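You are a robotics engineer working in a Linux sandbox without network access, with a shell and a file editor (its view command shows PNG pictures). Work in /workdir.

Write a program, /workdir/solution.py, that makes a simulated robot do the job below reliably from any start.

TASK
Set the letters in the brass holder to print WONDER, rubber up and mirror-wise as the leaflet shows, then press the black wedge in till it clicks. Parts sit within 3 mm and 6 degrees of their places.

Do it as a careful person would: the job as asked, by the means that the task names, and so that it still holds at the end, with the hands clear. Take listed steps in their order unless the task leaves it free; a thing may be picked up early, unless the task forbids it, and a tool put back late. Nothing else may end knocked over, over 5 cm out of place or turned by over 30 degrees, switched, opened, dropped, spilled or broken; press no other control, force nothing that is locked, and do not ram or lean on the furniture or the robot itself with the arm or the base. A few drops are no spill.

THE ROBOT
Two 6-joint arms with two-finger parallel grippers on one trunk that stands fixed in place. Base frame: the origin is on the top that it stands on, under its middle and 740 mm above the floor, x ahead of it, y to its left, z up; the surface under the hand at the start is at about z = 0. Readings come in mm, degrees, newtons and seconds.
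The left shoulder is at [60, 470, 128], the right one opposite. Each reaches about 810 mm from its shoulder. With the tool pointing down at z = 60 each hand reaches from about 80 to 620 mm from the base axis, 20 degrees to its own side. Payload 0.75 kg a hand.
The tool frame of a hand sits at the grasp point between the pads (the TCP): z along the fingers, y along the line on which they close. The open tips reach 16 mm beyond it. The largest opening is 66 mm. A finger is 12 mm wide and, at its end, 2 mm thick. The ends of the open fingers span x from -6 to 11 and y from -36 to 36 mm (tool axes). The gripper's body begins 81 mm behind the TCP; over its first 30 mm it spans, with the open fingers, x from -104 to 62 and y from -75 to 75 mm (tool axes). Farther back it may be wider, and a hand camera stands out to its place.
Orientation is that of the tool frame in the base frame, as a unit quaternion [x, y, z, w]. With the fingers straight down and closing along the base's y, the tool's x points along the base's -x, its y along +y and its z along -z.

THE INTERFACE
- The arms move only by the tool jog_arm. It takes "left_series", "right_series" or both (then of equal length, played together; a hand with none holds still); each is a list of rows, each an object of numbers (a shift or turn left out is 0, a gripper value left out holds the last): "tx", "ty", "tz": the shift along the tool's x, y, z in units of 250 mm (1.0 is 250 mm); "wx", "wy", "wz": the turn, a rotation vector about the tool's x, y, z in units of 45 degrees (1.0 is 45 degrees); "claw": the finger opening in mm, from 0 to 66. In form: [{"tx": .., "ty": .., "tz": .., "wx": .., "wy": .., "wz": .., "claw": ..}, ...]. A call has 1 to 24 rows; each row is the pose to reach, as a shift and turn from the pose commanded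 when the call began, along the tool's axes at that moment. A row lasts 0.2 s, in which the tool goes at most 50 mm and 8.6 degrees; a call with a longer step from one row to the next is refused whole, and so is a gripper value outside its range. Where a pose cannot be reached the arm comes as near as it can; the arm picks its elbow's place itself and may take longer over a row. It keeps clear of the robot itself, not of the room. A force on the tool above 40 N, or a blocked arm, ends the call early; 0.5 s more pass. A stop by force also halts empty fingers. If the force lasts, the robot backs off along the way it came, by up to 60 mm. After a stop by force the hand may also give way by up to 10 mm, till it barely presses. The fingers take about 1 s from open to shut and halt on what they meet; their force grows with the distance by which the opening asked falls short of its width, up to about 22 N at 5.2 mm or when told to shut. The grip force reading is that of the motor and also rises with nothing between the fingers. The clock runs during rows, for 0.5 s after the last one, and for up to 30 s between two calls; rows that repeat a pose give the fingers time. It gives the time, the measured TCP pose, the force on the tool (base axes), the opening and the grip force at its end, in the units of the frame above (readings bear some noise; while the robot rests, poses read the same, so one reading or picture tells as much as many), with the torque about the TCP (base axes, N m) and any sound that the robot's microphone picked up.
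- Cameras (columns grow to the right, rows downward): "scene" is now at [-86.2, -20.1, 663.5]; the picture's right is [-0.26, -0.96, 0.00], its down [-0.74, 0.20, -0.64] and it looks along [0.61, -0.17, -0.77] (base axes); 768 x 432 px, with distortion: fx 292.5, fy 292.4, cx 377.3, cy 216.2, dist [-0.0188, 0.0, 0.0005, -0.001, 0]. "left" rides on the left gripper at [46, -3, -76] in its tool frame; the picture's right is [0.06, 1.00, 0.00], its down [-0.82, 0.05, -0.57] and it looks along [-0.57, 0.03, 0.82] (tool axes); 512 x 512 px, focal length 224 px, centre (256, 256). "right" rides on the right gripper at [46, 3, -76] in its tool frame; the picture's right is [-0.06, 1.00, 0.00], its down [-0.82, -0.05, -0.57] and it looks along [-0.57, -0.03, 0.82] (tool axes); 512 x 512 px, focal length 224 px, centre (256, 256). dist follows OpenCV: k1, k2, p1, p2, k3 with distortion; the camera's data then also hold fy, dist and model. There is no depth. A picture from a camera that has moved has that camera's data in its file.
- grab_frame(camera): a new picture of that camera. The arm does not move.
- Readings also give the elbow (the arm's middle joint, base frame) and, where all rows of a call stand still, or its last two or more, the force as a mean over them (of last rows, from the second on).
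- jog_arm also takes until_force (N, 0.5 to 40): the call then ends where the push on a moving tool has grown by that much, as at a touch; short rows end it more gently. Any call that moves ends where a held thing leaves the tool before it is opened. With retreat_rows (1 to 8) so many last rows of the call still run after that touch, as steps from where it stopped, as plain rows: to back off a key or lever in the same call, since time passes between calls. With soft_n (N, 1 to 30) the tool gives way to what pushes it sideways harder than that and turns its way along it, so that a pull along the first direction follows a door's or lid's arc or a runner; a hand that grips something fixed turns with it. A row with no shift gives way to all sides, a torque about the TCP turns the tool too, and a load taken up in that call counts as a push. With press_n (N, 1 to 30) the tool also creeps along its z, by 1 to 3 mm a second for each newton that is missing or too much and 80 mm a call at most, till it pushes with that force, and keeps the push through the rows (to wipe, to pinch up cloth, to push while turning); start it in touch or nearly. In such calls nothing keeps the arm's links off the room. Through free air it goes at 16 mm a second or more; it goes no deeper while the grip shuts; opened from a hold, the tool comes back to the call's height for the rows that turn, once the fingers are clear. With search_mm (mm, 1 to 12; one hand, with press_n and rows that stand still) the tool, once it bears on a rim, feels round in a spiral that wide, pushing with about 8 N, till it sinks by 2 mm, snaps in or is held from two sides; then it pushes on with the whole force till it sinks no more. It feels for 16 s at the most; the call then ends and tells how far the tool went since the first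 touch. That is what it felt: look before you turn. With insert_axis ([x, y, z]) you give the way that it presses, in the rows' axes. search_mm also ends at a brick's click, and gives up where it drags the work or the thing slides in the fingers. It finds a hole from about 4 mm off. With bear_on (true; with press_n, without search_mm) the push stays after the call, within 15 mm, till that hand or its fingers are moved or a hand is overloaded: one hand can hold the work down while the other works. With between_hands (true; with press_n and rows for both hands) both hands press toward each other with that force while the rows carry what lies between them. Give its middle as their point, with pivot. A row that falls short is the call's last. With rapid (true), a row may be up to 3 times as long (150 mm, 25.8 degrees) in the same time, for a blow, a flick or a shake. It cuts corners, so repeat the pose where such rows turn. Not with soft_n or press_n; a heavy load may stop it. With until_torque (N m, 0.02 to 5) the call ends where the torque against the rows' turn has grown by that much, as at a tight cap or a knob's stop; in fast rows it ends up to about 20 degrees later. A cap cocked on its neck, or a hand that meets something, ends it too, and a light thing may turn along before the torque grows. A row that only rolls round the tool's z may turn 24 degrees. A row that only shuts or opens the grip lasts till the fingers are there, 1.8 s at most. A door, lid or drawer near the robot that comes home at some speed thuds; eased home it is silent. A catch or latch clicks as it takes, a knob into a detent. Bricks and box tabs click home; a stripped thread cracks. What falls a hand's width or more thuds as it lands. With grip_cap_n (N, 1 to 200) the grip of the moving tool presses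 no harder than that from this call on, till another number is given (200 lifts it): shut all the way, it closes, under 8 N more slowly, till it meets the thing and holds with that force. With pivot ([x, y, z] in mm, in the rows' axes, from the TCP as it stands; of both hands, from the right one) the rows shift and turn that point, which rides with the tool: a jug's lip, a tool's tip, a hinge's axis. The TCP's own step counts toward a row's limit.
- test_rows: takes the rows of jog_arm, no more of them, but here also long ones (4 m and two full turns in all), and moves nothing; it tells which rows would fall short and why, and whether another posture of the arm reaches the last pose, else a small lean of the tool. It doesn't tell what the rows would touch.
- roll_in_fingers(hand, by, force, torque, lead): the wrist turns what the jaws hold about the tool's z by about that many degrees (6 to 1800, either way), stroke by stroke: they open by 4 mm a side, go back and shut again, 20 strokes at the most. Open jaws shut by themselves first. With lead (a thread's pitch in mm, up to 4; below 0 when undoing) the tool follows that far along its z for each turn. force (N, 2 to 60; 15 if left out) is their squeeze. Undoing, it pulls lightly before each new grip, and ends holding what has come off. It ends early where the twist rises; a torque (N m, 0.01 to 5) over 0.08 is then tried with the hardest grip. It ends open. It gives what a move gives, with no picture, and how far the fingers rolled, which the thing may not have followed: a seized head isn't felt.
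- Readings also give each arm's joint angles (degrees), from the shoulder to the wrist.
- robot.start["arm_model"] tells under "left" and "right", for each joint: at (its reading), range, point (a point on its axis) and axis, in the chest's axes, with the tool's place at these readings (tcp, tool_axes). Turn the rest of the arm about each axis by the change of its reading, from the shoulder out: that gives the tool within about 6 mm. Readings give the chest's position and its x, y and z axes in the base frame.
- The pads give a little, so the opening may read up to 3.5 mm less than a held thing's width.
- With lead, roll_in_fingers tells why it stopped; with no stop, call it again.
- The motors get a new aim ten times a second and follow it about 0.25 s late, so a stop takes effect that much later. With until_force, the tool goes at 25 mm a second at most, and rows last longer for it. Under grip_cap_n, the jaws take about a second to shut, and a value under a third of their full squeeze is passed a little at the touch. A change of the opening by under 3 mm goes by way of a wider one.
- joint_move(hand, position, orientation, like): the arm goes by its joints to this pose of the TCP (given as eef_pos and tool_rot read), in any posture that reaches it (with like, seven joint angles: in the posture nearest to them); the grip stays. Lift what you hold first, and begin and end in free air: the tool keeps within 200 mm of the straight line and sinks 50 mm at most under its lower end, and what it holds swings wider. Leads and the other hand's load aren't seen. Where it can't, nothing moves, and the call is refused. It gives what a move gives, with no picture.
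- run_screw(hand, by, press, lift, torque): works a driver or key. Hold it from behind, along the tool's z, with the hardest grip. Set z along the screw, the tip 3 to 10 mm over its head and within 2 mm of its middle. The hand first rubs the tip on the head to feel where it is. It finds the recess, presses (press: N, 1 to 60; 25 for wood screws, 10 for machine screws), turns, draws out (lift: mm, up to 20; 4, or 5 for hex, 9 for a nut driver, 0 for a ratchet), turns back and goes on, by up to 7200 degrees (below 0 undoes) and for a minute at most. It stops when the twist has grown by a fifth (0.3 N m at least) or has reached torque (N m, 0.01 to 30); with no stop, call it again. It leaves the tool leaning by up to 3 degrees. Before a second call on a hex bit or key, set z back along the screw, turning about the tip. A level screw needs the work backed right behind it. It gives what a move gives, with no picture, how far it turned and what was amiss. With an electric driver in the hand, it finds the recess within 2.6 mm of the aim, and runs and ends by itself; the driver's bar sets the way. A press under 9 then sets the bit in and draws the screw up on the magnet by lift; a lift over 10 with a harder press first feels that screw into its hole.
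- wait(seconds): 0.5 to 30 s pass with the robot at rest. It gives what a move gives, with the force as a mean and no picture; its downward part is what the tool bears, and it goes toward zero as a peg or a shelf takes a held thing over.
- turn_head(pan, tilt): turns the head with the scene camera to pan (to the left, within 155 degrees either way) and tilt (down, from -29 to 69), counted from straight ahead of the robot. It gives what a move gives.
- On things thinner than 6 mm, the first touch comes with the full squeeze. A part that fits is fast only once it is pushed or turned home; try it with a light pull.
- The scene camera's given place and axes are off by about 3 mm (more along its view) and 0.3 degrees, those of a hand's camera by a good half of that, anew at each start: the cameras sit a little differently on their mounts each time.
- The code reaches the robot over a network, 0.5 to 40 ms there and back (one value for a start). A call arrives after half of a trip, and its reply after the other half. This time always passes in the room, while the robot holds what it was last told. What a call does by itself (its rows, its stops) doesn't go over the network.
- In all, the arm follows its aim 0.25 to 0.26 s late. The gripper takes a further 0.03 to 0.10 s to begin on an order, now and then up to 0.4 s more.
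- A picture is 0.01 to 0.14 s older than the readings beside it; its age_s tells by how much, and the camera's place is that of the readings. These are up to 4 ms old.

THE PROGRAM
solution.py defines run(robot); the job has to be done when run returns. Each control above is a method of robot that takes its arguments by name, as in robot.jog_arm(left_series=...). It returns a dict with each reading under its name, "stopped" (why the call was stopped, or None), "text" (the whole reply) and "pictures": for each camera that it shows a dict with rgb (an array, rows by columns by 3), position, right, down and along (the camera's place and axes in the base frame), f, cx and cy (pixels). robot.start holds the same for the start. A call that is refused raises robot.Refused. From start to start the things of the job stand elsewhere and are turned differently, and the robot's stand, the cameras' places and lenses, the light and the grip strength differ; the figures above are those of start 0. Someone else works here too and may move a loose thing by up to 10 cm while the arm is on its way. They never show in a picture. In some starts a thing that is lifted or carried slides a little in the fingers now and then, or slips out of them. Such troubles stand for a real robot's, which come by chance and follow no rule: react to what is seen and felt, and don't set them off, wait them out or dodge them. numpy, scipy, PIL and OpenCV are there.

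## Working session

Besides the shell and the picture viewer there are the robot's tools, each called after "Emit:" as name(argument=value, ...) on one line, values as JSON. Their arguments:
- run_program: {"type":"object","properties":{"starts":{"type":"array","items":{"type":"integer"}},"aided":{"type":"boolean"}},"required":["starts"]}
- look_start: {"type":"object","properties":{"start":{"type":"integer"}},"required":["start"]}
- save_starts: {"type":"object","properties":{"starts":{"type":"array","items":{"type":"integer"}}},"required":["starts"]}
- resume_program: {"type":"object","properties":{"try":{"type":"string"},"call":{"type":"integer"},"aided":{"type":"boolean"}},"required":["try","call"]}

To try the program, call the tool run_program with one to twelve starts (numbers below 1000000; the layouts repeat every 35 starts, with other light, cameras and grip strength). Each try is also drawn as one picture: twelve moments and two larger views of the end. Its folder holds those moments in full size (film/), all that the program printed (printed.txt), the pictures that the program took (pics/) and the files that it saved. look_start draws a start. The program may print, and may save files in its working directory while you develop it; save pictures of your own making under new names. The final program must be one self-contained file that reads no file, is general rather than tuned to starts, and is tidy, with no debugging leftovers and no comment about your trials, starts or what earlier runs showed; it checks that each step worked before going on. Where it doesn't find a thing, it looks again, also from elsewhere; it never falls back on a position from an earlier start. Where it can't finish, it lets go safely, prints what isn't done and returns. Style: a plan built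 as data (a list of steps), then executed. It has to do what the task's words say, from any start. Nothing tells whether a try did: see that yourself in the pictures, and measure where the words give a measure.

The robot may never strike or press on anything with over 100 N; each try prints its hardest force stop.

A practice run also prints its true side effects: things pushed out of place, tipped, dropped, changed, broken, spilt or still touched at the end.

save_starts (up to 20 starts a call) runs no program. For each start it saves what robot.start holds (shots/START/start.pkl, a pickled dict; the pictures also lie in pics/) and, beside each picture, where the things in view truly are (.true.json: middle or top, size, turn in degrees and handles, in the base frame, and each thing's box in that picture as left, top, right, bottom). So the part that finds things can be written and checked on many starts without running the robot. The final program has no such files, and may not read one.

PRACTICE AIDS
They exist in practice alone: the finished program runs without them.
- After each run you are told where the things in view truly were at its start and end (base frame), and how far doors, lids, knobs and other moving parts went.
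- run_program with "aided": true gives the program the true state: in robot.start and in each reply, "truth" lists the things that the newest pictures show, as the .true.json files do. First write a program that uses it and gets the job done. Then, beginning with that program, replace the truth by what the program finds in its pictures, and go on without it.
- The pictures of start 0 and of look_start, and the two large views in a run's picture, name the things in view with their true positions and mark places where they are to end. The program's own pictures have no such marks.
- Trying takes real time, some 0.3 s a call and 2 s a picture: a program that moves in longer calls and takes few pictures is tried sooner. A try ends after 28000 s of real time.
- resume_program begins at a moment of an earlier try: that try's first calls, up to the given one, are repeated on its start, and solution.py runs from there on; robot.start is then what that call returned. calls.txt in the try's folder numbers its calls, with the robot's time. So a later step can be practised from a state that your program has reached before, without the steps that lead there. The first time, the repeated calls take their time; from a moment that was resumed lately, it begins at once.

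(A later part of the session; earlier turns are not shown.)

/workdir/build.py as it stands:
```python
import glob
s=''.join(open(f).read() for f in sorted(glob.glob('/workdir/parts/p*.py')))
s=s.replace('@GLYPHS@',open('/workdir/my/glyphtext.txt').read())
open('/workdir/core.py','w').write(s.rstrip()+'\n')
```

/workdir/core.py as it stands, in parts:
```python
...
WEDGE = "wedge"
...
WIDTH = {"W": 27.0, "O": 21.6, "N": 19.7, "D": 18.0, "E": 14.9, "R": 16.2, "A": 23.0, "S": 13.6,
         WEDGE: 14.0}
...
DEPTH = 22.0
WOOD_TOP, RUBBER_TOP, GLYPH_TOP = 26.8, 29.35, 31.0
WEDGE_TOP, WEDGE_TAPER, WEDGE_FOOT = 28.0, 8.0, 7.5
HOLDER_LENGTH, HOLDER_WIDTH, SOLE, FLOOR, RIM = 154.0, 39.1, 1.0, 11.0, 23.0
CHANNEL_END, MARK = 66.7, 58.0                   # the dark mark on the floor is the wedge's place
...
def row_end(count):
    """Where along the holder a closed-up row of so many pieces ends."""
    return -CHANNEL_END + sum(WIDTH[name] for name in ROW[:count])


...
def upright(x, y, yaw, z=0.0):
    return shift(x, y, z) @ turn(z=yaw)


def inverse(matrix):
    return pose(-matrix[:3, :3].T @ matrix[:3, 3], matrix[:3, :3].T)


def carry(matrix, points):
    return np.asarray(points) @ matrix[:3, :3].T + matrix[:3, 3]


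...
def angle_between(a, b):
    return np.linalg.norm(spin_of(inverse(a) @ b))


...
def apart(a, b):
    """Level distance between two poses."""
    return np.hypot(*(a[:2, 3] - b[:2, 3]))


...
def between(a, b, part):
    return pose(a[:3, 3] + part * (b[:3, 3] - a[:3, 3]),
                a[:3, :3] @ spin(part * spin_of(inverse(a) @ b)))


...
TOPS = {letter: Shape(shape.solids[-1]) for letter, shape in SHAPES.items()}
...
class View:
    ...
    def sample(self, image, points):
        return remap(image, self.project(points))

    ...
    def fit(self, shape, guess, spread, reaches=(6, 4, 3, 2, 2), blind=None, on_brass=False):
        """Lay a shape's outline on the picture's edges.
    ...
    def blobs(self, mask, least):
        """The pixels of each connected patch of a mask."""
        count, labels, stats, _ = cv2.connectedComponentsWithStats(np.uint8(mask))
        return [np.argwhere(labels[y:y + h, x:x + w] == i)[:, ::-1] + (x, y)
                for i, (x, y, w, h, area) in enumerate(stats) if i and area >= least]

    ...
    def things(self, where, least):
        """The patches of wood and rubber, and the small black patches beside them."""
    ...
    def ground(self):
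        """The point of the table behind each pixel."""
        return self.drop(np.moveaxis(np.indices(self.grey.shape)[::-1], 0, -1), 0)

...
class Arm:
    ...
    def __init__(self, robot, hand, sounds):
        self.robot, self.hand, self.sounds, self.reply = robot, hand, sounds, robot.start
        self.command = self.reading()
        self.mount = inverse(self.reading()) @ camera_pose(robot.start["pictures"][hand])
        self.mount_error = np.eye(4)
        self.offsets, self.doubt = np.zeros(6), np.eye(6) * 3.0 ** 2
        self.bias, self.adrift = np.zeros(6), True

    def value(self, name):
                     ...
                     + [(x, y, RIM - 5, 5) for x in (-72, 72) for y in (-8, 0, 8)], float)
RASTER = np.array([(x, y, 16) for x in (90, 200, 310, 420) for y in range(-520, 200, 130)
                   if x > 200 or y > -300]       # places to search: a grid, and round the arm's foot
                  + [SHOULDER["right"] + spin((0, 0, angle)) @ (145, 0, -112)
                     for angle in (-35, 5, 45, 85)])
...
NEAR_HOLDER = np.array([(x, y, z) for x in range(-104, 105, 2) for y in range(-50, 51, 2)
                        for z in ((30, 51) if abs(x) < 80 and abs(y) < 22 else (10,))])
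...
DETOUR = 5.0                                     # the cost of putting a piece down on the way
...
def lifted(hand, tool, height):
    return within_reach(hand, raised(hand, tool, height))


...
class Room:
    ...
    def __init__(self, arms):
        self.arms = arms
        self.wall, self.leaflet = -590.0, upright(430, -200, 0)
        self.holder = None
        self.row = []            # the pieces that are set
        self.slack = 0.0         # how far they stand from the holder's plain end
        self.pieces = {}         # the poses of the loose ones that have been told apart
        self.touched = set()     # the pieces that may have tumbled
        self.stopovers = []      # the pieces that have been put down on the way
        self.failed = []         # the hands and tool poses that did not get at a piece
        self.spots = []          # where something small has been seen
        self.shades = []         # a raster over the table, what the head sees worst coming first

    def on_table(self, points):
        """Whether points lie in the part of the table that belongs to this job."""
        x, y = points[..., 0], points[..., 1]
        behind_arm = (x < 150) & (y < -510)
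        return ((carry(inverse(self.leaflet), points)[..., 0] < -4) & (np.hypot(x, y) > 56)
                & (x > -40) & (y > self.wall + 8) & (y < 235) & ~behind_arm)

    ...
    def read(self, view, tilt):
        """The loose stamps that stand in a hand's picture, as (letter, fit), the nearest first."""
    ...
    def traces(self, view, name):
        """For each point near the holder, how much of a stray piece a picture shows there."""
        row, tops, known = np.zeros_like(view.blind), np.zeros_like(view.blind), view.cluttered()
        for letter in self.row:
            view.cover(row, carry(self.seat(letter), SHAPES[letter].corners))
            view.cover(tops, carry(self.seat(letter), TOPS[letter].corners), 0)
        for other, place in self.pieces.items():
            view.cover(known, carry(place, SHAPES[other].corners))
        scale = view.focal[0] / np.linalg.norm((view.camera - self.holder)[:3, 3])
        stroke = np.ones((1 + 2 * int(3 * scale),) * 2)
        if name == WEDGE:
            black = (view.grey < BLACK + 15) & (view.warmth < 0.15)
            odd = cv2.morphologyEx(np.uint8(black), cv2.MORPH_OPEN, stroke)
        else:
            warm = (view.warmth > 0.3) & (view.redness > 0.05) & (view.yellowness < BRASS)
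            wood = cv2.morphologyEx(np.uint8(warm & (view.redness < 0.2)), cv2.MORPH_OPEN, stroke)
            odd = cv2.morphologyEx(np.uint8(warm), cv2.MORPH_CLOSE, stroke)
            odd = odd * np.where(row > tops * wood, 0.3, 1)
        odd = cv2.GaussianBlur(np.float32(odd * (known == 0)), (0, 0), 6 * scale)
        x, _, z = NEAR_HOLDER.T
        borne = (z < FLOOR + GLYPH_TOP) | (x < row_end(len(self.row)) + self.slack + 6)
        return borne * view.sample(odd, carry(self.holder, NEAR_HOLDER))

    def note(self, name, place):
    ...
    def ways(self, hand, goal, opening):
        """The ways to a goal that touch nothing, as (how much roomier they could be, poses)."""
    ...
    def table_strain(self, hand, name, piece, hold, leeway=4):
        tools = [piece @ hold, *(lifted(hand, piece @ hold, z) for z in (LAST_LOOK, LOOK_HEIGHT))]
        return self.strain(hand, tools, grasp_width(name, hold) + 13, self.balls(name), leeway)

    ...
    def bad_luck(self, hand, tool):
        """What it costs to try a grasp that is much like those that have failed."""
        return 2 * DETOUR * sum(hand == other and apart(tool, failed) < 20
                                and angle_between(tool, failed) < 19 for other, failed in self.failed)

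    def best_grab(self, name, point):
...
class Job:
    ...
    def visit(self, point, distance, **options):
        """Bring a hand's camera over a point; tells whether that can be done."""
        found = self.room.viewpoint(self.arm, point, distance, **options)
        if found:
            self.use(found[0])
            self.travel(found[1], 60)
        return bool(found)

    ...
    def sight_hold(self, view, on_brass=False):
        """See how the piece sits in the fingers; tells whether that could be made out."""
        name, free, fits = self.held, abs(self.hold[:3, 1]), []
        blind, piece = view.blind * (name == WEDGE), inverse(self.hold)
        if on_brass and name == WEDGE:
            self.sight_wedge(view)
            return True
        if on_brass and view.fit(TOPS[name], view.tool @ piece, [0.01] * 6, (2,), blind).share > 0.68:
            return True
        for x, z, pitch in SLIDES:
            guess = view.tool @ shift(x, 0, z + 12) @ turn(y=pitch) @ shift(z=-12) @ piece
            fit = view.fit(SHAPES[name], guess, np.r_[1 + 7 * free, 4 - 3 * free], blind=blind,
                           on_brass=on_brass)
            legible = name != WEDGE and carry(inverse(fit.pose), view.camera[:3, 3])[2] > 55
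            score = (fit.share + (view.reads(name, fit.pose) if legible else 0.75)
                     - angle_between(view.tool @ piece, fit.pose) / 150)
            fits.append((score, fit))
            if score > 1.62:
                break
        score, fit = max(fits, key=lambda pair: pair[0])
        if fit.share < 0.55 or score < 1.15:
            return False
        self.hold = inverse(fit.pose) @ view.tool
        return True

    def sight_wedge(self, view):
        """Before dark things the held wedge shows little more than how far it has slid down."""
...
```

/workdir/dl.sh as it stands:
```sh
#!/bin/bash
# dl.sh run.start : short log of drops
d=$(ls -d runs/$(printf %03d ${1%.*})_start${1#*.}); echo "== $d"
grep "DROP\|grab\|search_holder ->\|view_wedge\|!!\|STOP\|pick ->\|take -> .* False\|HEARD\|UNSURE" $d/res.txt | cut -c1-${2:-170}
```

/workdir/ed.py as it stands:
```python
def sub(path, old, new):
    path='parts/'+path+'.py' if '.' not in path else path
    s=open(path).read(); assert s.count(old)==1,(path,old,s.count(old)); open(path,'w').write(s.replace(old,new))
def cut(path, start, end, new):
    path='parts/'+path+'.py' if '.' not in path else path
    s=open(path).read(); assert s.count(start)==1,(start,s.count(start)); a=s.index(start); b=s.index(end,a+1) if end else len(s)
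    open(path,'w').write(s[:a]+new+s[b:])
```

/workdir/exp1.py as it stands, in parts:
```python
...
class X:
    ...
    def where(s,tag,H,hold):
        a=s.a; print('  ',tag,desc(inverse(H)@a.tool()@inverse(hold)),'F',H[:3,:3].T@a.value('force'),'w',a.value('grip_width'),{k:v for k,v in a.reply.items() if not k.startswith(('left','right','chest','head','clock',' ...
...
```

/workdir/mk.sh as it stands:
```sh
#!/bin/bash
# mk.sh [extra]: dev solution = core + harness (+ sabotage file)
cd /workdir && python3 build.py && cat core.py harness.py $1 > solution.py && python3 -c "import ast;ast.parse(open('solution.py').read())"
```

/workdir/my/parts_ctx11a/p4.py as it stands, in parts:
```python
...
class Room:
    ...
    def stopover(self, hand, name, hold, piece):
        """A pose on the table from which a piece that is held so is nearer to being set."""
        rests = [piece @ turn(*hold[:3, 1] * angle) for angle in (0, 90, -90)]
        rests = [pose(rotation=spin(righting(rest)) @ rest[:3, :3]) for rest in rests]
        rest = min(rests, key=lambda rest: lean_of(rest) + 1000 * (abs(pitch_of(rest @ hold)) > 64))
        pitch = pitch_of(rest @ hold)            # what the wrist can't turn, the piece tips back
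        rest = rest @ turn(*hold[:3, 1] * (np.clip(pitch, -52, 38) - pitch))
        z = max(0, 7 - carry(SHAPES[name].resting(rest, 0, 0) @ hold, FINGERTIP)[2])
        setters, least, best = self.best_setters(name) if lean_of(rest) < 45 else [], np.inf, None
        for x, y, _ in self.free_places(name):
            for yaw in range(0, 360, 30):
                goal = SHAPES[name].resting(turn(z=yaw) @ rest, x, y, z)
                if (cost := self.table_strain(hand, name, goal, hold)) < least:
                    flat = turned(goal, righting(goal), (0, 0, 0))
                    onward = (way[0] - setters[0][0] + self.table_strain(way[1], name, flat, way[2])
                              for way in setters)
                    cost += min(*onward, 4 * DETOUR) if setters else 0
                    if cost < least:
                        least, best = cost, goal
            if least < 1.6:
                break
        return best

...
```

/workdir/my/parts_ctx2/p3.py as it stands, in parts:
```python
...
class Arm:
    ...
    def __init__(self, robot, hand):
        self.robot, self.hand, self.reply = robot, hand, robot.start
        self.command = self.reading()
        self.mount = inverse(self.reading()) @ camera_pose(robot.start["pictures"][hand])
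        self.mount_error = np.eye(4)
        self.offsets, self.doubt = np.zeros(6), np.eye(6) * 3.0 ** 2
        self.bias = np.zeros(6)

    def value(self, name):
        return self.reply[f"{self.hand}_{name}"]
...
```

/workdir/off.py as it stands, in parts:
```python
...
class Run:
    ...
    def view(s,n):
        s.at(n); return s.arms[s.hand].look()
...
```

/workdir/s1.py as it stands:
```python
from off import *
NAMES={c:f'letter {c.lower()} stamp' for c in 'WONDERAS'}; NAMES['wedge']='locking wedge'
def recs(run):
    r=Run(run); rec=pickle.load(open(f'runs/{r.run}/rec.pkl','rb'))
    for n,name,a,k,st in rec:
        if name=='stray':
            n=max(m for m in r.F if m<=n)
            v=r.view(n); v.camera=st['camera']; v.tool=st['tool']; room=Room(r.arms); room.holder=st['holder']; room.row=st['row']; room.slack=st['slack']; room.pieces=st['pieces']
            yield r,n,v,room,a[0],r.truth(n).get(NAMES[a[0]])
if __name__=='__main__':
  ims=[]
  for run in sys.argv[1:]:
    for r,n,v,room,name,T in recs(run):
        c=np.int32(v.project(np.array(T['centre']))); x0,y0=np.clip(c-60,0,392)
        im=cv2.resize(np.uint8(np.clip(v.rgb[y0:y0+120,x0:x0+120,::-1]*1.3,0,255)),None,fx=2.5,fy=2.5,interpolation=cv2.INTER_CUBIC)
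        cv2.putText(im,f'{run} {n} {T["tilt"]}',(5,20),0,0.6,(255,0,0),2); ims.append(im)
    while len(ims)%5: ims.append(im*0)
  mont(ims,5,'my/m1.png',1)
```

Emit:
run_program(starts=[1,12,8,5], aided=true)

```text
start 1: the program ran to its end; ended at 1252 s after 725 calls; force stops 0; side effects: none; picture: runs/033_start1/film.png
truly, at the start (base frame, mm): brass letter holder middle [299.0, -206.0, 12.0], turned -153.0 degrees; letter r stamp middle [399.0, -77.0, 16.0], turned -17.0 degrees; letter e stamp middle [356.0, 132.0, 16.0], turned 19.0 degrees; letter d stamp middle [165.0, -225.0, 16.0], turned -144.0 degrees; letter n stamp middle [244.0, -400.0, 16.0], turned -80.0 degrees; letter o stamp middle [291.0, -360.0, 16.0], turned -122.0 degrees; letter w stamp middle [242.0, -121.0, 16.0], turned 170.0 degrees; locking wedge middle [319.0, 14.0, 14.0], turned 15.0 degrees; shrine column middle [423.0, 395.0, 69.0], turned -90.0 degrees; shrine column middle [423.0, 335.0, 69.0], turned -90.0 degrees; letter s stamp middle [338.0, -410.0, 16.0], turned -90.0 degrees; shrine plinth middle [318.0, 545.0, 10.0], turned -90.0 degrees; column stand middle [423.0, 365.0, 10.0], turned -90.0 degrees; leaflet middle [626.0, 545.0, 133.0], turned -90.0 degrees; shrine roof middle [298.0, 320.0, 22.0], turned -90.0 degrees; brass finial middle [413.0, 270.0, 15.0], turned -90.0 degrees
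truly, at the end (base frame, mm): brass letter holder middle [300.0, -205.0, 12.0], turned -153.0 degrees; letter r stamp middle [352.0, -178.0, 27.0], turned -152.0 degrees; letter d stamp middle [323.0, -193.0, 27.0], turned -152.0 degrees; letter n stamp middle [306.0, -202.0, 27.0], turned 27.0 degrees; letter o stamp middle [339.0, -185.0, 53.0], turned -118.0 degrees; letter w stamp middle [242.0, -121.0, 16.0], turned 170.0 degrees; locking wedge middle [319.0, 14.0, 14.0], turned 15.0 degrees; shrine column middle [423.0, 395.0, 69.0], turned -90.0 degrees; shrine column middle [423.0, 335.0, 69.0], turned -90.0 degrees; letter s stamp middle [338.0, -410.0, 16.0], turned -90.0 degrees; shrine plinth middle [318.0, 545.0, 10.0], turned -90.0 degrees; column stand middle [423.0, 365.0, 10.0], turned -90.0 degrees; leaflet middle [626.0, 545.0, 133.0], turned -90.0 degrees; shrine roof middle [298.0, 320.0, 22.0], turned -90.0 degrees; brass finial middle [413.0, 270.0, 15.0], turned -90.0 degrees; brass finial middle [413.0, 220.0, 15.0], turned -90.0 degrees
Trying to set the D: the D has left the fingers.
Trying to set the O: the O has left the fingers.
Trying to set the O: the O is no longer there.
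Trying to set the O: the O is no longer there.
Trying to set the O: the O is no longer there.
Trying to set the O: the O is no longer there.
Trying to set the O: the O is no longer there.
Trying to set the O: the O is no longer there.
Trying to set the O: the O is nowhere to be seen.
Trying to set the O: the O is no longer there.
Trying to set the O: the O is no longer there.
Trying to set the O: the O is no longer there.
Trying to set the O: the O is no longer there.
Not done: set the O; set the W; press the wedge in till it clicks; take the hands away.
calls 725 clock 1251.9 cpu 88

start 12: the program ran to its end; ended at 925 s after 588 calls; force stops 0; side effects: none; picture: runs/033_start12/film.png
truly, at the start (base frame, mm): brass letter holder middle [369.0, -83.0, 12.0], turned -10.0 degrees; letter r stamp middle [428.0, -255.0, 16.0], turned 160.0 degrees; letter e stamp middle [168.0, -256.0, 16.0], turned 56.0 degrees; letter d stamp middle [353.0, -6.0, 16.0], turned 3.0 degrees; letter n stamp middle [436.0, -303.0, 16.0], turned 98.0 degrees; letter o stamp middle [249.0, -199.0, 16.0], turned -173.0 degrees; letter w stamp middle [379.0, 35.0, 16.0], turned -88.0 degrees; locking wedge middle [264.0, -437.0, 14.0], turned 143.0 degrees; letter a stamp middle [268.0, -20.0, 16.0], turned -90.0 degrees; brass finial middle [413.0, 220.0, 15.0], turned -90.0 degrees; letter s stamp middle [338.0, -410.0, 16.0], turned -90.0 degrees; brass finial middle [413.0, 270.0, 15.0], turned -90.0 degrees; shrine column middle [423.0, 335.0, 69.0], turned -90.0 degrees; leaflet middle [608.0, -187.0, 133.0], turned -91.0 degrees; shrine roof middle [298.0, 320.0, 22.0], turned -90.0 degrees; moss paint tub middle [678.0, 105.0, 23.0], turned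 -90.0 degrees
truly, at the end (base frame, mm): brass letter holder middle [369.0, -83.0, 12.0], turned -10.0 degrees; letter r stamp middle [311.0, -73.0, 27.0], turned -10.0 degrees; letter e stamp middle [327.0, -76.0, 27.0], turned -10.0 degrees; letter d stamp middle [343.0, -79.0, 27.0], turned -10.0 degrees; letter n stamp middle [362.0, -82.0, 27.0], turned -10.0 degrees; letter o stamp middle [382.0, -86.0, 27.0], turned -10.0 degrees; letter w stamp middle [406.0, -90.0, 27.0], turned -10.0 degrees; locking wedge middle [427.0, -94.0, 25.0], turned 170.0 degrees; shrine column middle [423.0, 395.0, 69.0], turned -90.0 degrees; shrine column middle [423.0, 335.0, 69.0], turned -90.0 degrees; letter s stamp middle [338.0, -410.0, 16.0], turned -90.0 degrees; shrine plinth middle [318.0, 545.0, 10.0], turned -90.0 degrees; column stand middle [423.0, 365.0, 10.0], turned -90.0 degrees; leaflet middle [627.0, 545.0, 133.0], turned -90.0 degrees; shrine roof middle [298.0, 320.0, 22.0], turned -90.0 degrees; brass finial middle [413.0, 270.0, 15.0], turned -90.0 degrees
Trying to set the R: the R has left the fingers.
Trying to set the R: the R is not where it was.
Trying to set the O: the O has left the fingers.
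Trying to press the wedge in till it clicks: the wedge has left the fingers.
WONDER is set and the wedge has clicked.
calls 588 clock 925.1 cpu 41

start 8: the program ran to its end; ended at 575 s after 340 calls; force stops 0; side effects: none; picture: runs/033_start8/film.png
truly, at the start (base frame, mm): brass letter holder middle [128.0, -22.0, 12.0], turned 67.0 degrees; letter r stamp middle [277.0, -191.0, 16.0], turned 106.0 degrees; letter e stamp middle [429.0, -356.0, 16.0], turned 146.0 degrees; letter d stamp middle [472.0, -131.0, 16.0], turned -135.0 degrees; letter n stamp middle [251.0, -268.0, 16.0], turned -120.0 degrees; letter o stamp middle [413.0, -249.0, 16.0], turned -110.0 degrees; letter w stamp middle [488.0, -286.0, 16.0], turned 16.0 degrees; locking wedge middle [452.0, 29.0, 14.0], turned 165.0 degrees; shrine column middle [423.0, 345.0, 69.0], turned -90.0 degrees; shrine plinth middle [318.0, 495.0, 10.0], turned -90.0 degrees; shrine column middle [423.0, 285.0, 69.0], turned -90.0 degrees; column stand middle [423.0, 315.0, 10.0], turned -90.0 degrees; leaflet middle [627.0, 495.0, 133.0], turned -90.0 degrees; shrine roof middle [298.0, 270.0, 22.0], turned -90.0 degrees; letter s stamp middle [338.0, -460.0, 16.0], turned -90.0 degrees; brass finial middle [413.0, 220.0, 15.0], turned -90.0 degrees
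truly, at the end (base frame, mm): brass letter holder middle [127.0, -25.0, 12.0], turned 67.0 degrees; letter r stamp middle [104.0, -78.0, 27.0], turned 66.0 degrees; letter e stamp middle [110.0, -64.0, 27.0], turned 66.0 degrees; letter d stamp middle [117.0, -49.0, 27.0], turned 66.0 degrees; letter n stamp middle [124.0, -31.0, 27.0], turned -114.0 degrees; letter o stamp middle [132.0, -12.0, 27.0], turned -114.0 degrees; letter w stamp middle [143.0, 10.0, 27.0], turned 66.0 degrees; locking wedge middle [151.0, 30.0, 25.0], turned 66.0 degrees; shrine column middle [423.0, 345.0, 69.0], turned -90.0 degrees; letter s stamp middle [338.0, -460.0, 16.0], turned -90.0 degrees; shrine plinth middle [318.0, 495.0, 10.0], turned -90.0 degrees; shrine column middle [423.0, 285.0, 69.0], turned -90.0 degrees; leaflet middle [627.0, 495.0, 133.0], turned -90.0 degrees; column stand middle [423.0, 315.0, 10.0], turned -90.0 degrees; shrine roof middle [298.0, 270.0, 22.0], turned -90.0 degrees; leaflet middle [626.0, -269.0, 133.0], turned -91.0 degrees
Trying to set the O: the O has left the fingers.
Trying to press the wedge in till it clicks: the wedge has left the fingers.
WONDER is set and the wedge has clicked.
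calls 340 clock 574.8 cpu 20

start 5: the program ran to its end; ended at 866 s after 570 calls; force stops 0; side effects: none; picture: runs/033_start5/film.png
truly, at the start (base frame, mm): brass letter holder middle [223.0, 115.0, 12.0], turned -83.0 degrees; letter r stamp middle [434.0, -168.0, 16.0], turned -56.0 degrees; letter e stamp middle [298.0, -27.0, 16.0], turned 71.0 degrees; letter d stamp middle [337.0, -178.0, 16.0], turned -19.0 degrees; letter n stamp middle [196.0, -427.0, 16.0], turned 129.0 degrees; letter o stamp middle [137.0, -186.0, 16.0], turned 55.0 degrees; letter w stamp middle [424.0, -9.0, 16.0], turned -138.0 degrees; locking wedge middle [306.0, -84.0, 14.0], turned -116.0 degrees; leaflet middle [573.0, -193.0, 133.0], turned -92.0 degrees; brass finial middle [363.0, 220.0, 15.0], turned -90.0 degrees; letter a stamp middle [218.0, -20.0, 16.0], turned -90.0 degrees; brass finial middle [363.0, 270.0, 15.0], turned -90.0 degrees; shrine column middle [373.0, 335.0, 69.0], turned -90.0 degrees; letter s stamp middle [288.0, -410.0, 16.0], turned -90.0 degrees; shrine roof middle [248.0, 320.0, 22.0], turned -90.0 degrees; moss paint tub middle [628.0, 105.0, 23.0], turned -90.0 degrees
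truly, at the end (base frame, mm): brass letter holder middle [223.0, 116.0, 12.0], turned -83.0 degrees; letter r stamp middle [215.0, 174.0, 27.0], turned -83.0 degrees; letter e stamp middle [217.0, 159.0, 27.0], turned -83.0 degrees; letter d stamp middle [220.0, 142.0, 27.0], turned -83.0 degrees; letter n stamp middle [222.0, 124.0, 27.0], turned 97.0 degrees; letter o stamp middle [224.0, 103.0, 27.0], turned -83.0 degrees; letter w stamp middle [228.0, 79.0, 27.0], turned -83.0 degrees; locking wedge middle [230.0, 57.0, 25.0], turned 98.0 degrees; shrine column middle [373.0, 395.0, 69.0], turned -90.0 degrees; shrine column middle [373.0, 335.0, 69.0], turned -90.0 degrees; leaflet middle [577.0, 545.0, 133.0], turned -90.0 degrees; column stand middle [373.0, 365.0, 10.0], turned -90.0 degrees; letter s stamp middle [288.0, -410.0, 16.0], turned -90.0 degrees; shrine plinth middle [268.0, 545.0, 10.0], turned -90.0 degrees; brass finial middle [363.0, 270.0, 15.0], turned -90.0 degrees; shrine roof middle [248.0, 320.0, 22.0], turned -90.0 degrees
Trying to set the R: the R has left the fingers.
Trying to set the E: the E has left the fingers.
Trying to set the E: stopped in row 10 (right hand): the held thing left the tool; the commanded pose is now the measured one.
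Trying to set the N: stopped in row 20 (right hand): the held thing left the tool; the commanded pose is now the measured one.
Trying to set the N: the N has left the fingers.
Trying to press the wedge in till it clicks: the right arm falls short.
WONDER is set and the wedge has clicked.
calls 570 clock 866.1 cpu 40
```

```bash
cd /workdir && grep -v "push\|  fit" runs/033_start1/res.txt | sed -n '/DROP O/,$p' | cut -c1-230 | head -50; ./dl.sh 33.5 | tail -22
```

```text
244   383  DROP O -15 6
244   383  recover 
248   389  survey -> wedge(321,15,12) S(336,-410,88) A(269,-15,-91) W(239,-119,168) strangers [(413, 220)] H [ 300.4 -204.3   -0.5] [  -0.    -0.  -154.3]
248   389  pick O
252   397   study -> wedge(321,15,12) S(336,-410,88) A(269,-15,-91) W(239,-119,168) strangers [] off [-0.   0.2  0.2  0.8  1.5 -1.3]
256   405   survey -> wedge(321,15,12) S(336,-410,88) A(269,-15,-91) W(239,-119,168) strangers [] H [ 300.4 -204.3   -0.5] [  -0.    -0.  -154.3]
256   405   search_holder O
259   409    sight_holder -> [ 300.3 -204.3   -1. ] [  -0.    -0.  -154.3] 
262   415    sight_holder -> [ 301.8 -204.2    0.6] [  -0.    -0.  -153.6] 
262   415    grab O at [-49.2  -1.8  30. ] TRUE in holder [-43.8  -0.1  53. ] tilt 90
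262   415   search_holder -> TRUE in holder [-43.8  -0.1  53. ] tilt 90
265   421   survey -> wedge(321,15,12) S(336,-410,88) A(269,-15,-91) W(239,-119,168) strangers [(354, -136), (413, 220)] H [ 301.8 -204.2    0.6] [  -0.    -0.  -153.6]
267   426   study -> wedge(321,15,12) S(336,-410,88) A(269,-15,-91) W(239,-119,168) strangers [(413, 220)] off [-0.1 -0.3 -0.3 -1.  -0.1 -2.3]
272   437   study -> wedge(321,15,12) S(336,-410,88) A(269,-15,-91) W(239,-119,168) strangers [(325, 233)] off [-0.   0.2  0.2  0.8  1.5 -1.3]
274   440   study -> wedge(321,15,12) S(336,-410,88) A(269,-15,-91) W(239,-119,168) strangers [(301, 233), (400, 221)] off [-0.   0.2  0.2  0.8  1.5 -1.3]
276   442   study -> wedge(321,15,12) S(336,-410,88) A(269,-15,-91) W(239,-119,168) strangers [(300, 233)] off [-0.   0.2  0.2  0.8  1.5 -1.3]
282   456   study -> wedge(320,14,13) S(336,-410,88) W(239,-119,168) A(268,-18,-91) strangers [(300, 233)] off [-0.1 -0.3 -0.3 -1.  -0.  -2.3]
282   456   !! pick the O is no longer there
282   456  recover 
286   464  survey -> wedge(320,14,13) S(336,-410,88) W(239,-119,168) A(268,-18,-91) strangers [(300, 233)] H [ 301.8 -204.2    0.6] [  -0.    -0.  -153.6]
286   464  pick O
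290   471   study -> wedge(320,14,13) S(336,-410,88) W(239,-119,168) A(268,-18,-91) strangers [(402, 220), (306, 233)] off [-0.   0.2  0.2  0.8  1.5 -1.3]
292   474   study -> wedge(320,14,13) S(336,-410,88) W(239,-119,168) A(268,-18,-91) strangers [(311, 233)] off [-0.   0.2  0.2  0.8  1.5 -1.3]
296   482   survey -> wedge(320,14,13) S(336,-410,88) W(239,-119,168) A(268,-18,-91) strangers [(311, 233), (413, 220)] H [ 301.8 -204.2    0.6] [  -0.    -0.  -153.6]
296   482   search_holder O
299   486    sight_holder -> [ 299.7 -204.3   -0.8] [  -0.   -0. -154.] 
302   492    sight_holder -> [ 301.9 -204.     0.6] [  -0.    -0.  -153.5] 
302   492    grab O at [-48.8  -1.7  30. ] TRUE in holder [-43.8  -0.1  53. ] tilt 90
302   492   search_holder -> TRUE in holder [-43.8  -0.1  53. ] tilt 90
305   498   survey -> wedge(320,14,13) S(336,-410,88) W(239,-119,168) A(268,-18,-91) strangers [(311, 233), (413, 220), (353, -136)] H [ 301.9 -204.     0.6] [  -0.    -0.  -153.5]
307   502   study -> wedge(320,14,13) S(336,-410,88) W(239,-119,168) A(268,-18,-91) strangers [(311, 233), (413, 220)] off [-0.1 -0.4 -0.4 -1.   0.  -2.4]
312   514   study -> wedge(320,14,13) S(336,-410,88) W(239,-119,168) A(268,-18,-91) strangers [(325, 233)] off [-0.   0.2  0.2  0.8  1.5 -1.3]
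314   516   study -> wedge(320,14,13) S(336,-410,88) W(239,-119,168) A(268,-18,-91) strangers [(301, 233), (401, 221)] off [-0.   0.2  0.2  0.8  1.5 -1.3]
316   518   study -> wedge(320,14,13) S(336,-410,88) W(239,-119,168) A(268,-18,-91) strangers [(300, 233)] off [-0.   0.2  0.2  0.8  1.5 -1.3]
322   532   study -> wedge(320,14,13) S(336,-410,88) A(268,-21,-91) W(239,-123,168) strangers [(300, 233)] off [-0.1 -0.4 -0.4 -1.   0.  -2.4]
322   532   !! pick the O is no longer there
322   532  recover 
326   538  survey -> wedge(320,14,13) S(336,-410,88) A(268,-21,-91) W(239,-123,168) strangers [(300, 233), (413, 220)] H [ 301.9 -204.     0.6] [  -0.    -0.  -153.5]
326   538  pick O
330   546   study -> wedge(320,14,13) S(336,-410,88) A(268,-21,-91) W(239,-123,168) strangers [(300, 233)] off [-0.   0.2  0.2  0.8  1.5 -1.3]
332   548   study -> wedge(320,14,13) S(336,-410,88) A(268,-21,-91) W(239,-123,168) strangers [(306, 233)] off [-0.   0.2  0.2  0.8  1.5 -1.3]
336   557   survey -> wedge(320,14,13) S(336,-410,88) A(268,-21,-91) W(239,-123,168) strangers [(306, 233)] H [ 301.9 -204.     0.6] [  -0.    -0.  -153.5]
336   557   search_holder O
339   561    sight_holder -> [ 299.9 -204.1   -0.8] [  -0.   -0. -154.] 
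342   568    sight_holder -> [ 301.7 -204.     0.5] [  -0.    -0.  -153.5] 
342   568    grab O at [-49.2  -1.8  30. ] TRUE in holder [-43.8  -0.1  53. ] tilt 90
342   568   search_holder -> TRUE in holder [-43.8  -0.1  53. ] tilt 90
345   574   survey -> wedge(320,14,13) S(336,-410,88) A(268,-21,-91) W(239,-123,168) strangers [(306, 233), (354, -136), (413, 219)] H [ 301.7 -204.     0.5] [  -0.    -0.  -153.5]
347   578   study -> wedge(320,14,13) S(336,-410,88) A(268,-21,-91) W(239,-123,168) strangers [(306, 233), (413, 219)] off [-0.1 -0.5 -0.5 -0.9  0.1 -2.5]
352   589   study -> wedge(320,14,13) S(336,-410,88) A(268,-21,-91) W(239,-123,168) strangers [(306, 233), (323, 233)] off [-0.   0.2  0.2  0.8  1.5 -1.3]
146   214  pick -> E left w 20.8 direct 1 hold [ 2.7 -0.1 31.5] pitch -0
151   223  DROP E -28 6
165   245  pick -> None left w 35.6 direct 0 hold None
174   260  pick -> E left w 20.8 direct 0 hold [-25.9  -0.5  13.7] pitch 108
201   310  pick -> E right w 20.8 direct 0 hold [-12.3  -0.2  21.8] pitch 42
202   313   STOP stopped in row 10 (right hand): the held thing left the tool; the commanded pose is now the measured one
202   313   !! put_down stopped in row 10 (right hand): the held thing left the tool; the commanded pose is now the measured one
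228   361  pick -> E right w 13.8 direct 0 hold [ 0.  12.2 23.4] pitch -54
252   407  pick -> E left w 20.8 direct 1 hold [ 1.4 -0.1 31.5] pitch -0
279   449  pick -> D right w 20.8 direct 1 hold [ 7.1  0.1 31.9] pitch 18
350   495  pick -> N right w 18.2 direct 0 hold [ 0.1 -5.9 31.6] pitch 11
352   500   STOP stopped in row 20 (right hand): the held thing left the tool; the commanded pose is now the measured one
352   500   !! put_down stopped in row 20 (right hand): the held thing left the tool; the commanded pose is now the measured one
372   531  pick -> N right w 20.8 direct 1 hold [-5.7 -0.1 31.9] pitch 15
378   546  DROP N 30 3
407   607  pick -> N right w 29.9 direct 0 hold [-15.7  -2.3  15.3] pitch -55
428   640  pick -> N right w 20.8 direct 0 hold [-11.8  -0.   23.5] pitch -54
454   689  pick -> N left w 20.8 direct 1 hold [-3.6  0.2 31.4] pitch -0
484   735  pick -> O right w 20.8 direct 1 hold [ 6.6  0.1 33.1] pitch 11
516   783  pick -> W right w 20.8 direct 1 hold [-0.4 -0.1 32.7] pitch -12
545   827  pick -> wedge right w 20.8 direct 1 hold [ 6.5 -0.  32.7] pitch 12
562   850   HEARD snap [-1.1, -3.1, 7.2] [-0.3, -0.6, 0.1]
```

```bash
cd /workdir && python3 - <<'E'
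from ed import *
sub('p4','''        x, _, z = NEAR_HOLDER.T
        borne = (z < FLOOR + GLYPH_TOP) | (x < row_end(len(self.row)) + self.slack + 6)
        return borne * view.sample(odd, carry(self.holder, NEAR_HOLDER))
''','''        (x, y, z), end = NEAR_HOLDER.T, row_end(len(self.row)) + self.slack
        in_row = (self.slack - CHANNEL_END < x) & (x < end) & (abs(y) < DEPTH / 2 + 2)
        possible = np.where(z > FLOOR + GLYPH_TOP, x < end + 6, ~in_row)
        return possible * view.sample(odd, carry(self.holder, NEAR_HOLDER))
''')
E
python3 build.py; cat s4.py | head -40
```

```text
from s1 import *
for run in sys.argv[1:]:
    got=[]
    for r,n,v,room,name,T in recs(run):
        H=r.truth(n).get('brass letter holder')
        if got:
            j=Job.__new__(Job); j.room=room; j.arm=r.arms[r.hand]; j.held=None; j.level=lambda v,p,s:p
            try: j.sight_holder(v)
            except Trouble as t: print('no holder'); continue
        t=time.time(); tr=room.traces(v,name); t=time.time()-t
        true=H and T and carry(inverse(upright(*H['centre'][:2],H['yaw'])),T['centre'])
        got.append((n,tr,direction(room.holder[:3,3],v.camera),true,room))
    for a,b in itertools.combinations(got,2):
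        if a[2]@b[2]<0.93:
            tr=a[1]*b[1]; p=NEAR_HOLDER[tr==tr.max()][0]
            print(run,name,a[0],b[0],'cos %.2f'%(a[2]@b[2]),'max %.2f'%tr.max(),p,'true',a[3])
```

```bash
cd /workdir && python3 s4.py 33.1 33.12 33.8 33.5 32.1 32.11 32.4 32.8 2>&1 | awk '{k=$1 $2; c[k]++; if (c[k]<=3) print}'
```

```text
33.1 O 259 262 cos 0.90 max 0.95 [-40   2  51] true [-43.8  -0.1  53. ]
33.1 O 259 302 cos 0.90 max 0.95 [-40   2  51] true [-43.8  -0.1  53. ]
33.1 O 259 342 cos 0.90 max 0.95 [-40   2  51] true [-43.8  -0.1  53. ]
33.12 O 54 57 cos 0.88 max 0.42 [-66  34  10] true [-68.2  46.9   8. ]
33.12 O 54 160 cos 0.89 max 0.23 [60 -6 30] true [-68.2  46.9   8. ]
33.12 O 54 355 cos 0.87 max 0.33 [60 -6 30] true [-68.2  46.9   8. ]
32.1 D 130 133 cos 0.90 max 0.95 [-24 -20  30] true [-23.8 -15.9  34. ]
32.11 wedge 125 128 cos 0.91 max 0.99 [32  0 30] true [33. -0. 22.]
32.11 wedge 125 395 cos 0.91 max 0.50 [46  2 30] true [33. -0. 22.]
32.11 wedge 125 486 cos 0.90 max 0.03 [ 20 -14  30] true [33. -0. 22.]
32.4 N 231 234 cos 0.89 max 0.91 [ 2  4 30] true [ 3.1 -0.6 27. ]
32.8 R 53 55 cos 0.90 max 0.99 [-34   0  30] true [-37.2   0.5  19. ]
32.8 R 53 76 cos 0.90 max 0.99 [-34   0  30] true [-37.2   0.5  19. ]
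32.8 R 53 220 cos 0.89 max 0.99 [-34   2  30] true [-37.2   0.5  19. ]
```

```bash
cd /workdir && awk 'length>100{print FILENAME":"FNR": "$0}' parts/p*.py; python3 - <<'E'
import ast,re,collections
src=open('core.py').read(); t=ast.parse(src)
names=collections.Counter(re.findall(r'[A-Za-z_]\w*',src))
for n in ast.walk(t):
    if isinstance(n,(ast.FunctionDef,ast.ClassDef)) and names[n.name]<2: print('unused',n.name)
    if isinstance(n,ast.Name) and isinstance(n.ctx,ast.Store) and names[n.id]<2: print('unused',n.id)
    if isinstance(n,ast.Attribute) and isinstance(n.ctx,ast.Store) and names[n.attr]<2: print('unused',n.attr)
for f in ast.walk(t):
    if isinstance(f,ast.FunctionDef):
        st={n.id for n in ast.walk(f) if isinstance(n,ast.Name) and isinstance(n.ctx,ast.Store)}|{a.arg for a in f.args.args}
        ld={n.id for n in ast.walk(f) if isinstance(n,ast.Name) and isinstance(n.ctx,ast.Load)}
        if st-ld-{'_','self','_eye'}: print(f.name,st-ld-{'_'})
E
python3 -m pyflakes core.py 2>&1 | head; grep -n "seam\|def __init__" parts/p2.py | head -20; sed -n '/^GLYPH_ART/,/^GLYPHS/p' core.py
```

```text
parts/p2.py:30:         """The edges round the faces that an eye sees, running one way; if grey, also those between."""
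parts/p2.py:89: WEDGE_RINGS = [(WEDGE_FOOT, DEPTH, 0), *((WIDTH[WEDGE], DEPTH, z) for z in (WEDGE_TAPER, WEDGE_TOP))]
parts/p3.py:172:         if self.adrift:                          # at first, or after a call cut short, the command is unknown
parts/p4.py:13:                    if x > 200 or y > -300]       # places to search: a grid, and round the arm's foot
parts/p4.py:245:         warm, dark = view.things(self.on_table(view.ground()) & (known == 0) & (view.blind == 0), 90)
parts/p4.py:484:                     if cost < least and any(self.ways(hand, lifted(hand, goal @ hold, 45), opening)):
parts/p4.py:493:                                 and angle_between(tool, failed) < 19 for other, failed in self.failed)
parts/p4.py:496:         """A hand, a stand-in for the piece's pose and a hold, to close on whatever is at a point."""
parts/p4.py:518:                 if cost < least and (cost := cost + self.table_strain(hand, name, piece, hold)) < least:
parts/p5.py:172:         if on_brass and view.fit(TOPS[name], view.tool @ piece, [0.01] * 6, (2,), blind).share > 0.68:
parts/p5.py:240:         if not self.visit(carry(self.room.holder, (0, 0, RIM)), 190, headings=headings, suits=suits):
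blobs {'self', 'count'}
python3.13: No module named pyflakes
17:    def __init__(self, channel, rings, bottom=True, top=True, seam=None, x=0.0):
18:        self.channel, self.seam = channel, seam
35:                and not self.corners[i, 2] == self.corners[j, 2] == self.seam]
39:    def __init__(self, *solids):
56:    def __init__(self, count, slack, row_ends):
72:    def __init__(self, opening):
83:                       seam=WOOD_TOP),
91:TOPS[WEDGE] = Shape(Solid(GREY, WEDGE_RINGS, seam=WEDGE_TAPER))      # for before other dark things
130:    def __init__(self, picture, camera):
GLYPH_ART = """
............-. .....--+--.... .--.......-+-. .......------.
+#-..-##-...## ...+######+-.. +##-.....+###+ ...-+########+
+#+..-##+..-## .-####++####-. +##-....-####+ ..+####++####+
-#+..+###..+#+ .###+-..-+###. +##-....#####+ .+###-...-###+
-##..####-.+#+ -###......+##- +##-...+#####+ -###......###+
.##-.####-.##- +##-......-##+ +##-..+######+ +##+......###+
.+#++####+-##. ###-......-##+ +##+.-###-+##+ ###+......###+
.+####++####+. +##-......-### +##+-###-.+##+ ###+......###+
.-####+-####+. +##-......-##+ +######+..-##+ +##+......###+
..####-.####-. -##+......###- +#####+...-##+ -###......###+
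..####..+###-. .###+-..-+###. +#####....-##+ .+###-...-###+
..+##+..-###.. .-####++####-. +####-....-##+ ..+####++####+
..-##+..-##+.. ..-+######+... +###+.....-##+ ...-+########+
...--....-+... ....--+--..... .-+-.......--. ......-------.

..-.-------... .....-------.. .....++++..... ......--......
.+###########- ...+#########+ ....-####+.... ..-+######+-..
.-###########- ..#####++##### ....+#####.... .-####+#####-.
.........+###- .+###-....+### ....######+... .###+....-###.
..........###- .+###.....+### ...-#######... ..--......###.
.........-###- .-###-....#### ...+##+-###-.. ........-+##+.
..###########+ ..####++++#### ..-###+.###+.. ....-++#####-.
..###########- ...+########## ..+#########.. ..-#######+...
....-----+###- ....###+++#### ..##########+. ..####+-......
..........###- ...+##+...+### .-###########. .-##+.........
.........-###- ..-###....+### .+###-...-###- .-###....+##-.
.++++++++####- ..###-....+##+ -###-.....###+ ..####++####..
.############- .+##+.....-##+ +##+......+### ...+######+...
.---+++-++++-. .............. ..-........-+# ....-----.....
"""
GLYPHS = {letter: np.array([[".-+#".index(c) / 3 for c in line.split()[i]]
```

```bash
cd /workdir && python3 - <<'E'
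from ed import *
sub('p2','"""The edges round the faces that an eye sees, running one way; if grey, also those between."""','"""The edges round the faces in sight, running one way; if grey, also those between."""')
sub('p2','''WEDGE_RINGS = [(WEDGE_FOOT, DEPTH, 0), *((WIDTH[WEDGE], DEPTH, z) for z in (WEDGE_TAPER, WEDGE_TOP))]''','''WEDGE_RINGS = [(WEDGE_FOOT, DEPTH, 0), (WIDTH[WEDGE], DEPTH, WEDGE_TAPER),
               (WIDTH[WEDGE], DEPTH, WEDGE_TOP)]''')
sub('p2','count, labels, stats, _ = cv2.connected','_, labels, stats, _ = cv2.connected')
sub('p3','''        if self.adrift:                          # at first, or after a call cut short, the command is unknown
''','''        if self.adrift:
''')
sub('p3','''        self.bias, self.adrift = np.zeros(6), True
''','''        self.bias = np.zeros(6)
        self.adrift = True       # whether the robot's last command is known only roughly
''')
sub('p4','''RASTER = np.array([(x, y, 16) for x in (90, 200, 310, 420) for y in range(-520, 200, 130)
                   if x > 200 or y > -300]       # places to search: a grid, and round the arm's foot
''','''RASTER = np.array([(x, y, 16) for x in (90, 200, 310, 420) for y in range(-520, 200, 130)
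                   if x > 200 or y > -300]       # where to search: a grid, and round the arm's foot
''')
sub('p4','''        warm, dark = view.things(self.on_table(view.ground()) & (known == 0) & (view.blind == 0), 90)
''','''        warm, dark = view.things(self.on_table(view.ground()) & ((known | view.blind) == 0), 90)
''')
sub('p4','''                    if cost < least and any(self.ways(hand, lifted(hand, goal @ hold, 45), opening)):
''','''                    above = lifted(hand, goal @ hold, 45)
                    if cost < least and any(self.ways(hand, above, opening)):
''')
sub('p4','''        return 2 * DETOUR * sum(hand == other and apart(tool, failed) < 20
                                and angle_between(tool, failed) < 19 for other, failed in self.failed)
''','''        return 2 * DETOUR * sum(apart(tool, failed) < 20 and angle_between(tool, failed) < 19
                                for other, failed in self.failed if other == hand)
''')
sub('p4','''"""A hand, a stand-in for the piece's pose and a hold, to close on whatever is at a point."""''','''"""A hand, a stand-in for the piece's pose and a hold, to close on what is at a point."""''')
sub('p4','''                if cost < least and (cost := cost + self.table_strain(hand, name, piece, hold)) < least:
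''','''                if cost < least:
                    cost += self.table_strain(hand, name, piece, hold)
                if cost < least:
''')
sub('p4','''        self.wall, self.leaflet = -590.0, upright(430, -200, 0)
''','''        self.wall, self.leaflet = -590.0, upright(430, -200, 0)      # taken as near, till seen
''')
sub('p5','''        if on_brass and view.fit(TOPS[name], view.tool @ piece, [0.01] * 6, (2,), blind).share > 0.68:
            return True
''','''        if on_brass and view.fit(TOPS[name], view.tool @ piece, [0.01] * 6, (2,)).share > 0.68:
            return True
''') if 0 else None
sub('p5','''        name, free, fits = self.held, abs(self.hold[:3, 1]), []
        blind, piece = view.blind * (name == WEDGE), inverse(self.hold)
        if on_brass and name == WEDGE:
            self.sight_wedge(view)
            return True
        if on_brass and view.fit(TOPS[name], view.tool @ piece, [0.01] * 6, (2,), blind).share > 0.68:
            return True
''','''        name, free, fits = self.held, abs(self.hold[:3, 1]), []
        blind, piece = view.blind * (name == WEDGE), inverse(self.hold)
        before = view.tool @ piece
        if on_brass and name == WEDGE:
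            self.sight_wedge(view)
            return True
        if on_brass and view.fit(TOPS[name], before, [0.01] * 6, (2,), blind).share > 0.68:
            return True
''')
sub('p5','- angle_between(view.tool @ piece, fit.pose) / 150)','- angle_between(before, fit.pose) / 150)')
sub('p5','''        if not self.visit(carry(self.room.holder, (0, 0, RIM)), 190, headings=headings, suits=suits):
''','''        middle = carry(self.room.holder, (0, 0, RIM))
        if not self.visit(middle, 190, headings=headings, suits=suits):
''')
E
./mk.sh; awk 'length>100{print FILENAME":"FNR": "$0}' core.py; cp -r parts my/parts_ctx11b; cat sm.py
```

```text
# sm.py run... : one summary per try from printed.txt/res.txt
import sys,glob,re,os
for d in sorted((d for a in sys.argv[1:] for d in glob.glob(f'runs/{int(a):03d}_start*')),key=lambda d:(d[:8],int(d.split('start')[1]))):
    L=open(d+'/res.txt').read().splitlines() if os.path.exists(d+'/res.txt') else []
    c=lambda k:sum(k in l for l in L)
    print(d[5:],'picks',c('pick ->'),'relays',c('put_down ->'),'slid',sum('SLID' in l and abs(float(re.search(r'\[(.*?)\]',l)[1].split()[2]))>2.5 for l in L),'thud',c('thud'),'short',c('SHORT'),'stop',c('STOP'),'leant',c('LEANT'),'maxF %.0f'%max([0]+[abs(float(x)) for l in L if ' push ' in l for x in re.search(r'F \[(.*?)\]',l)[1].split()]),'left',sum('pick ->' in l and ' left ' in l for l in L),'calls',L and L[-1].split()[0])
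```

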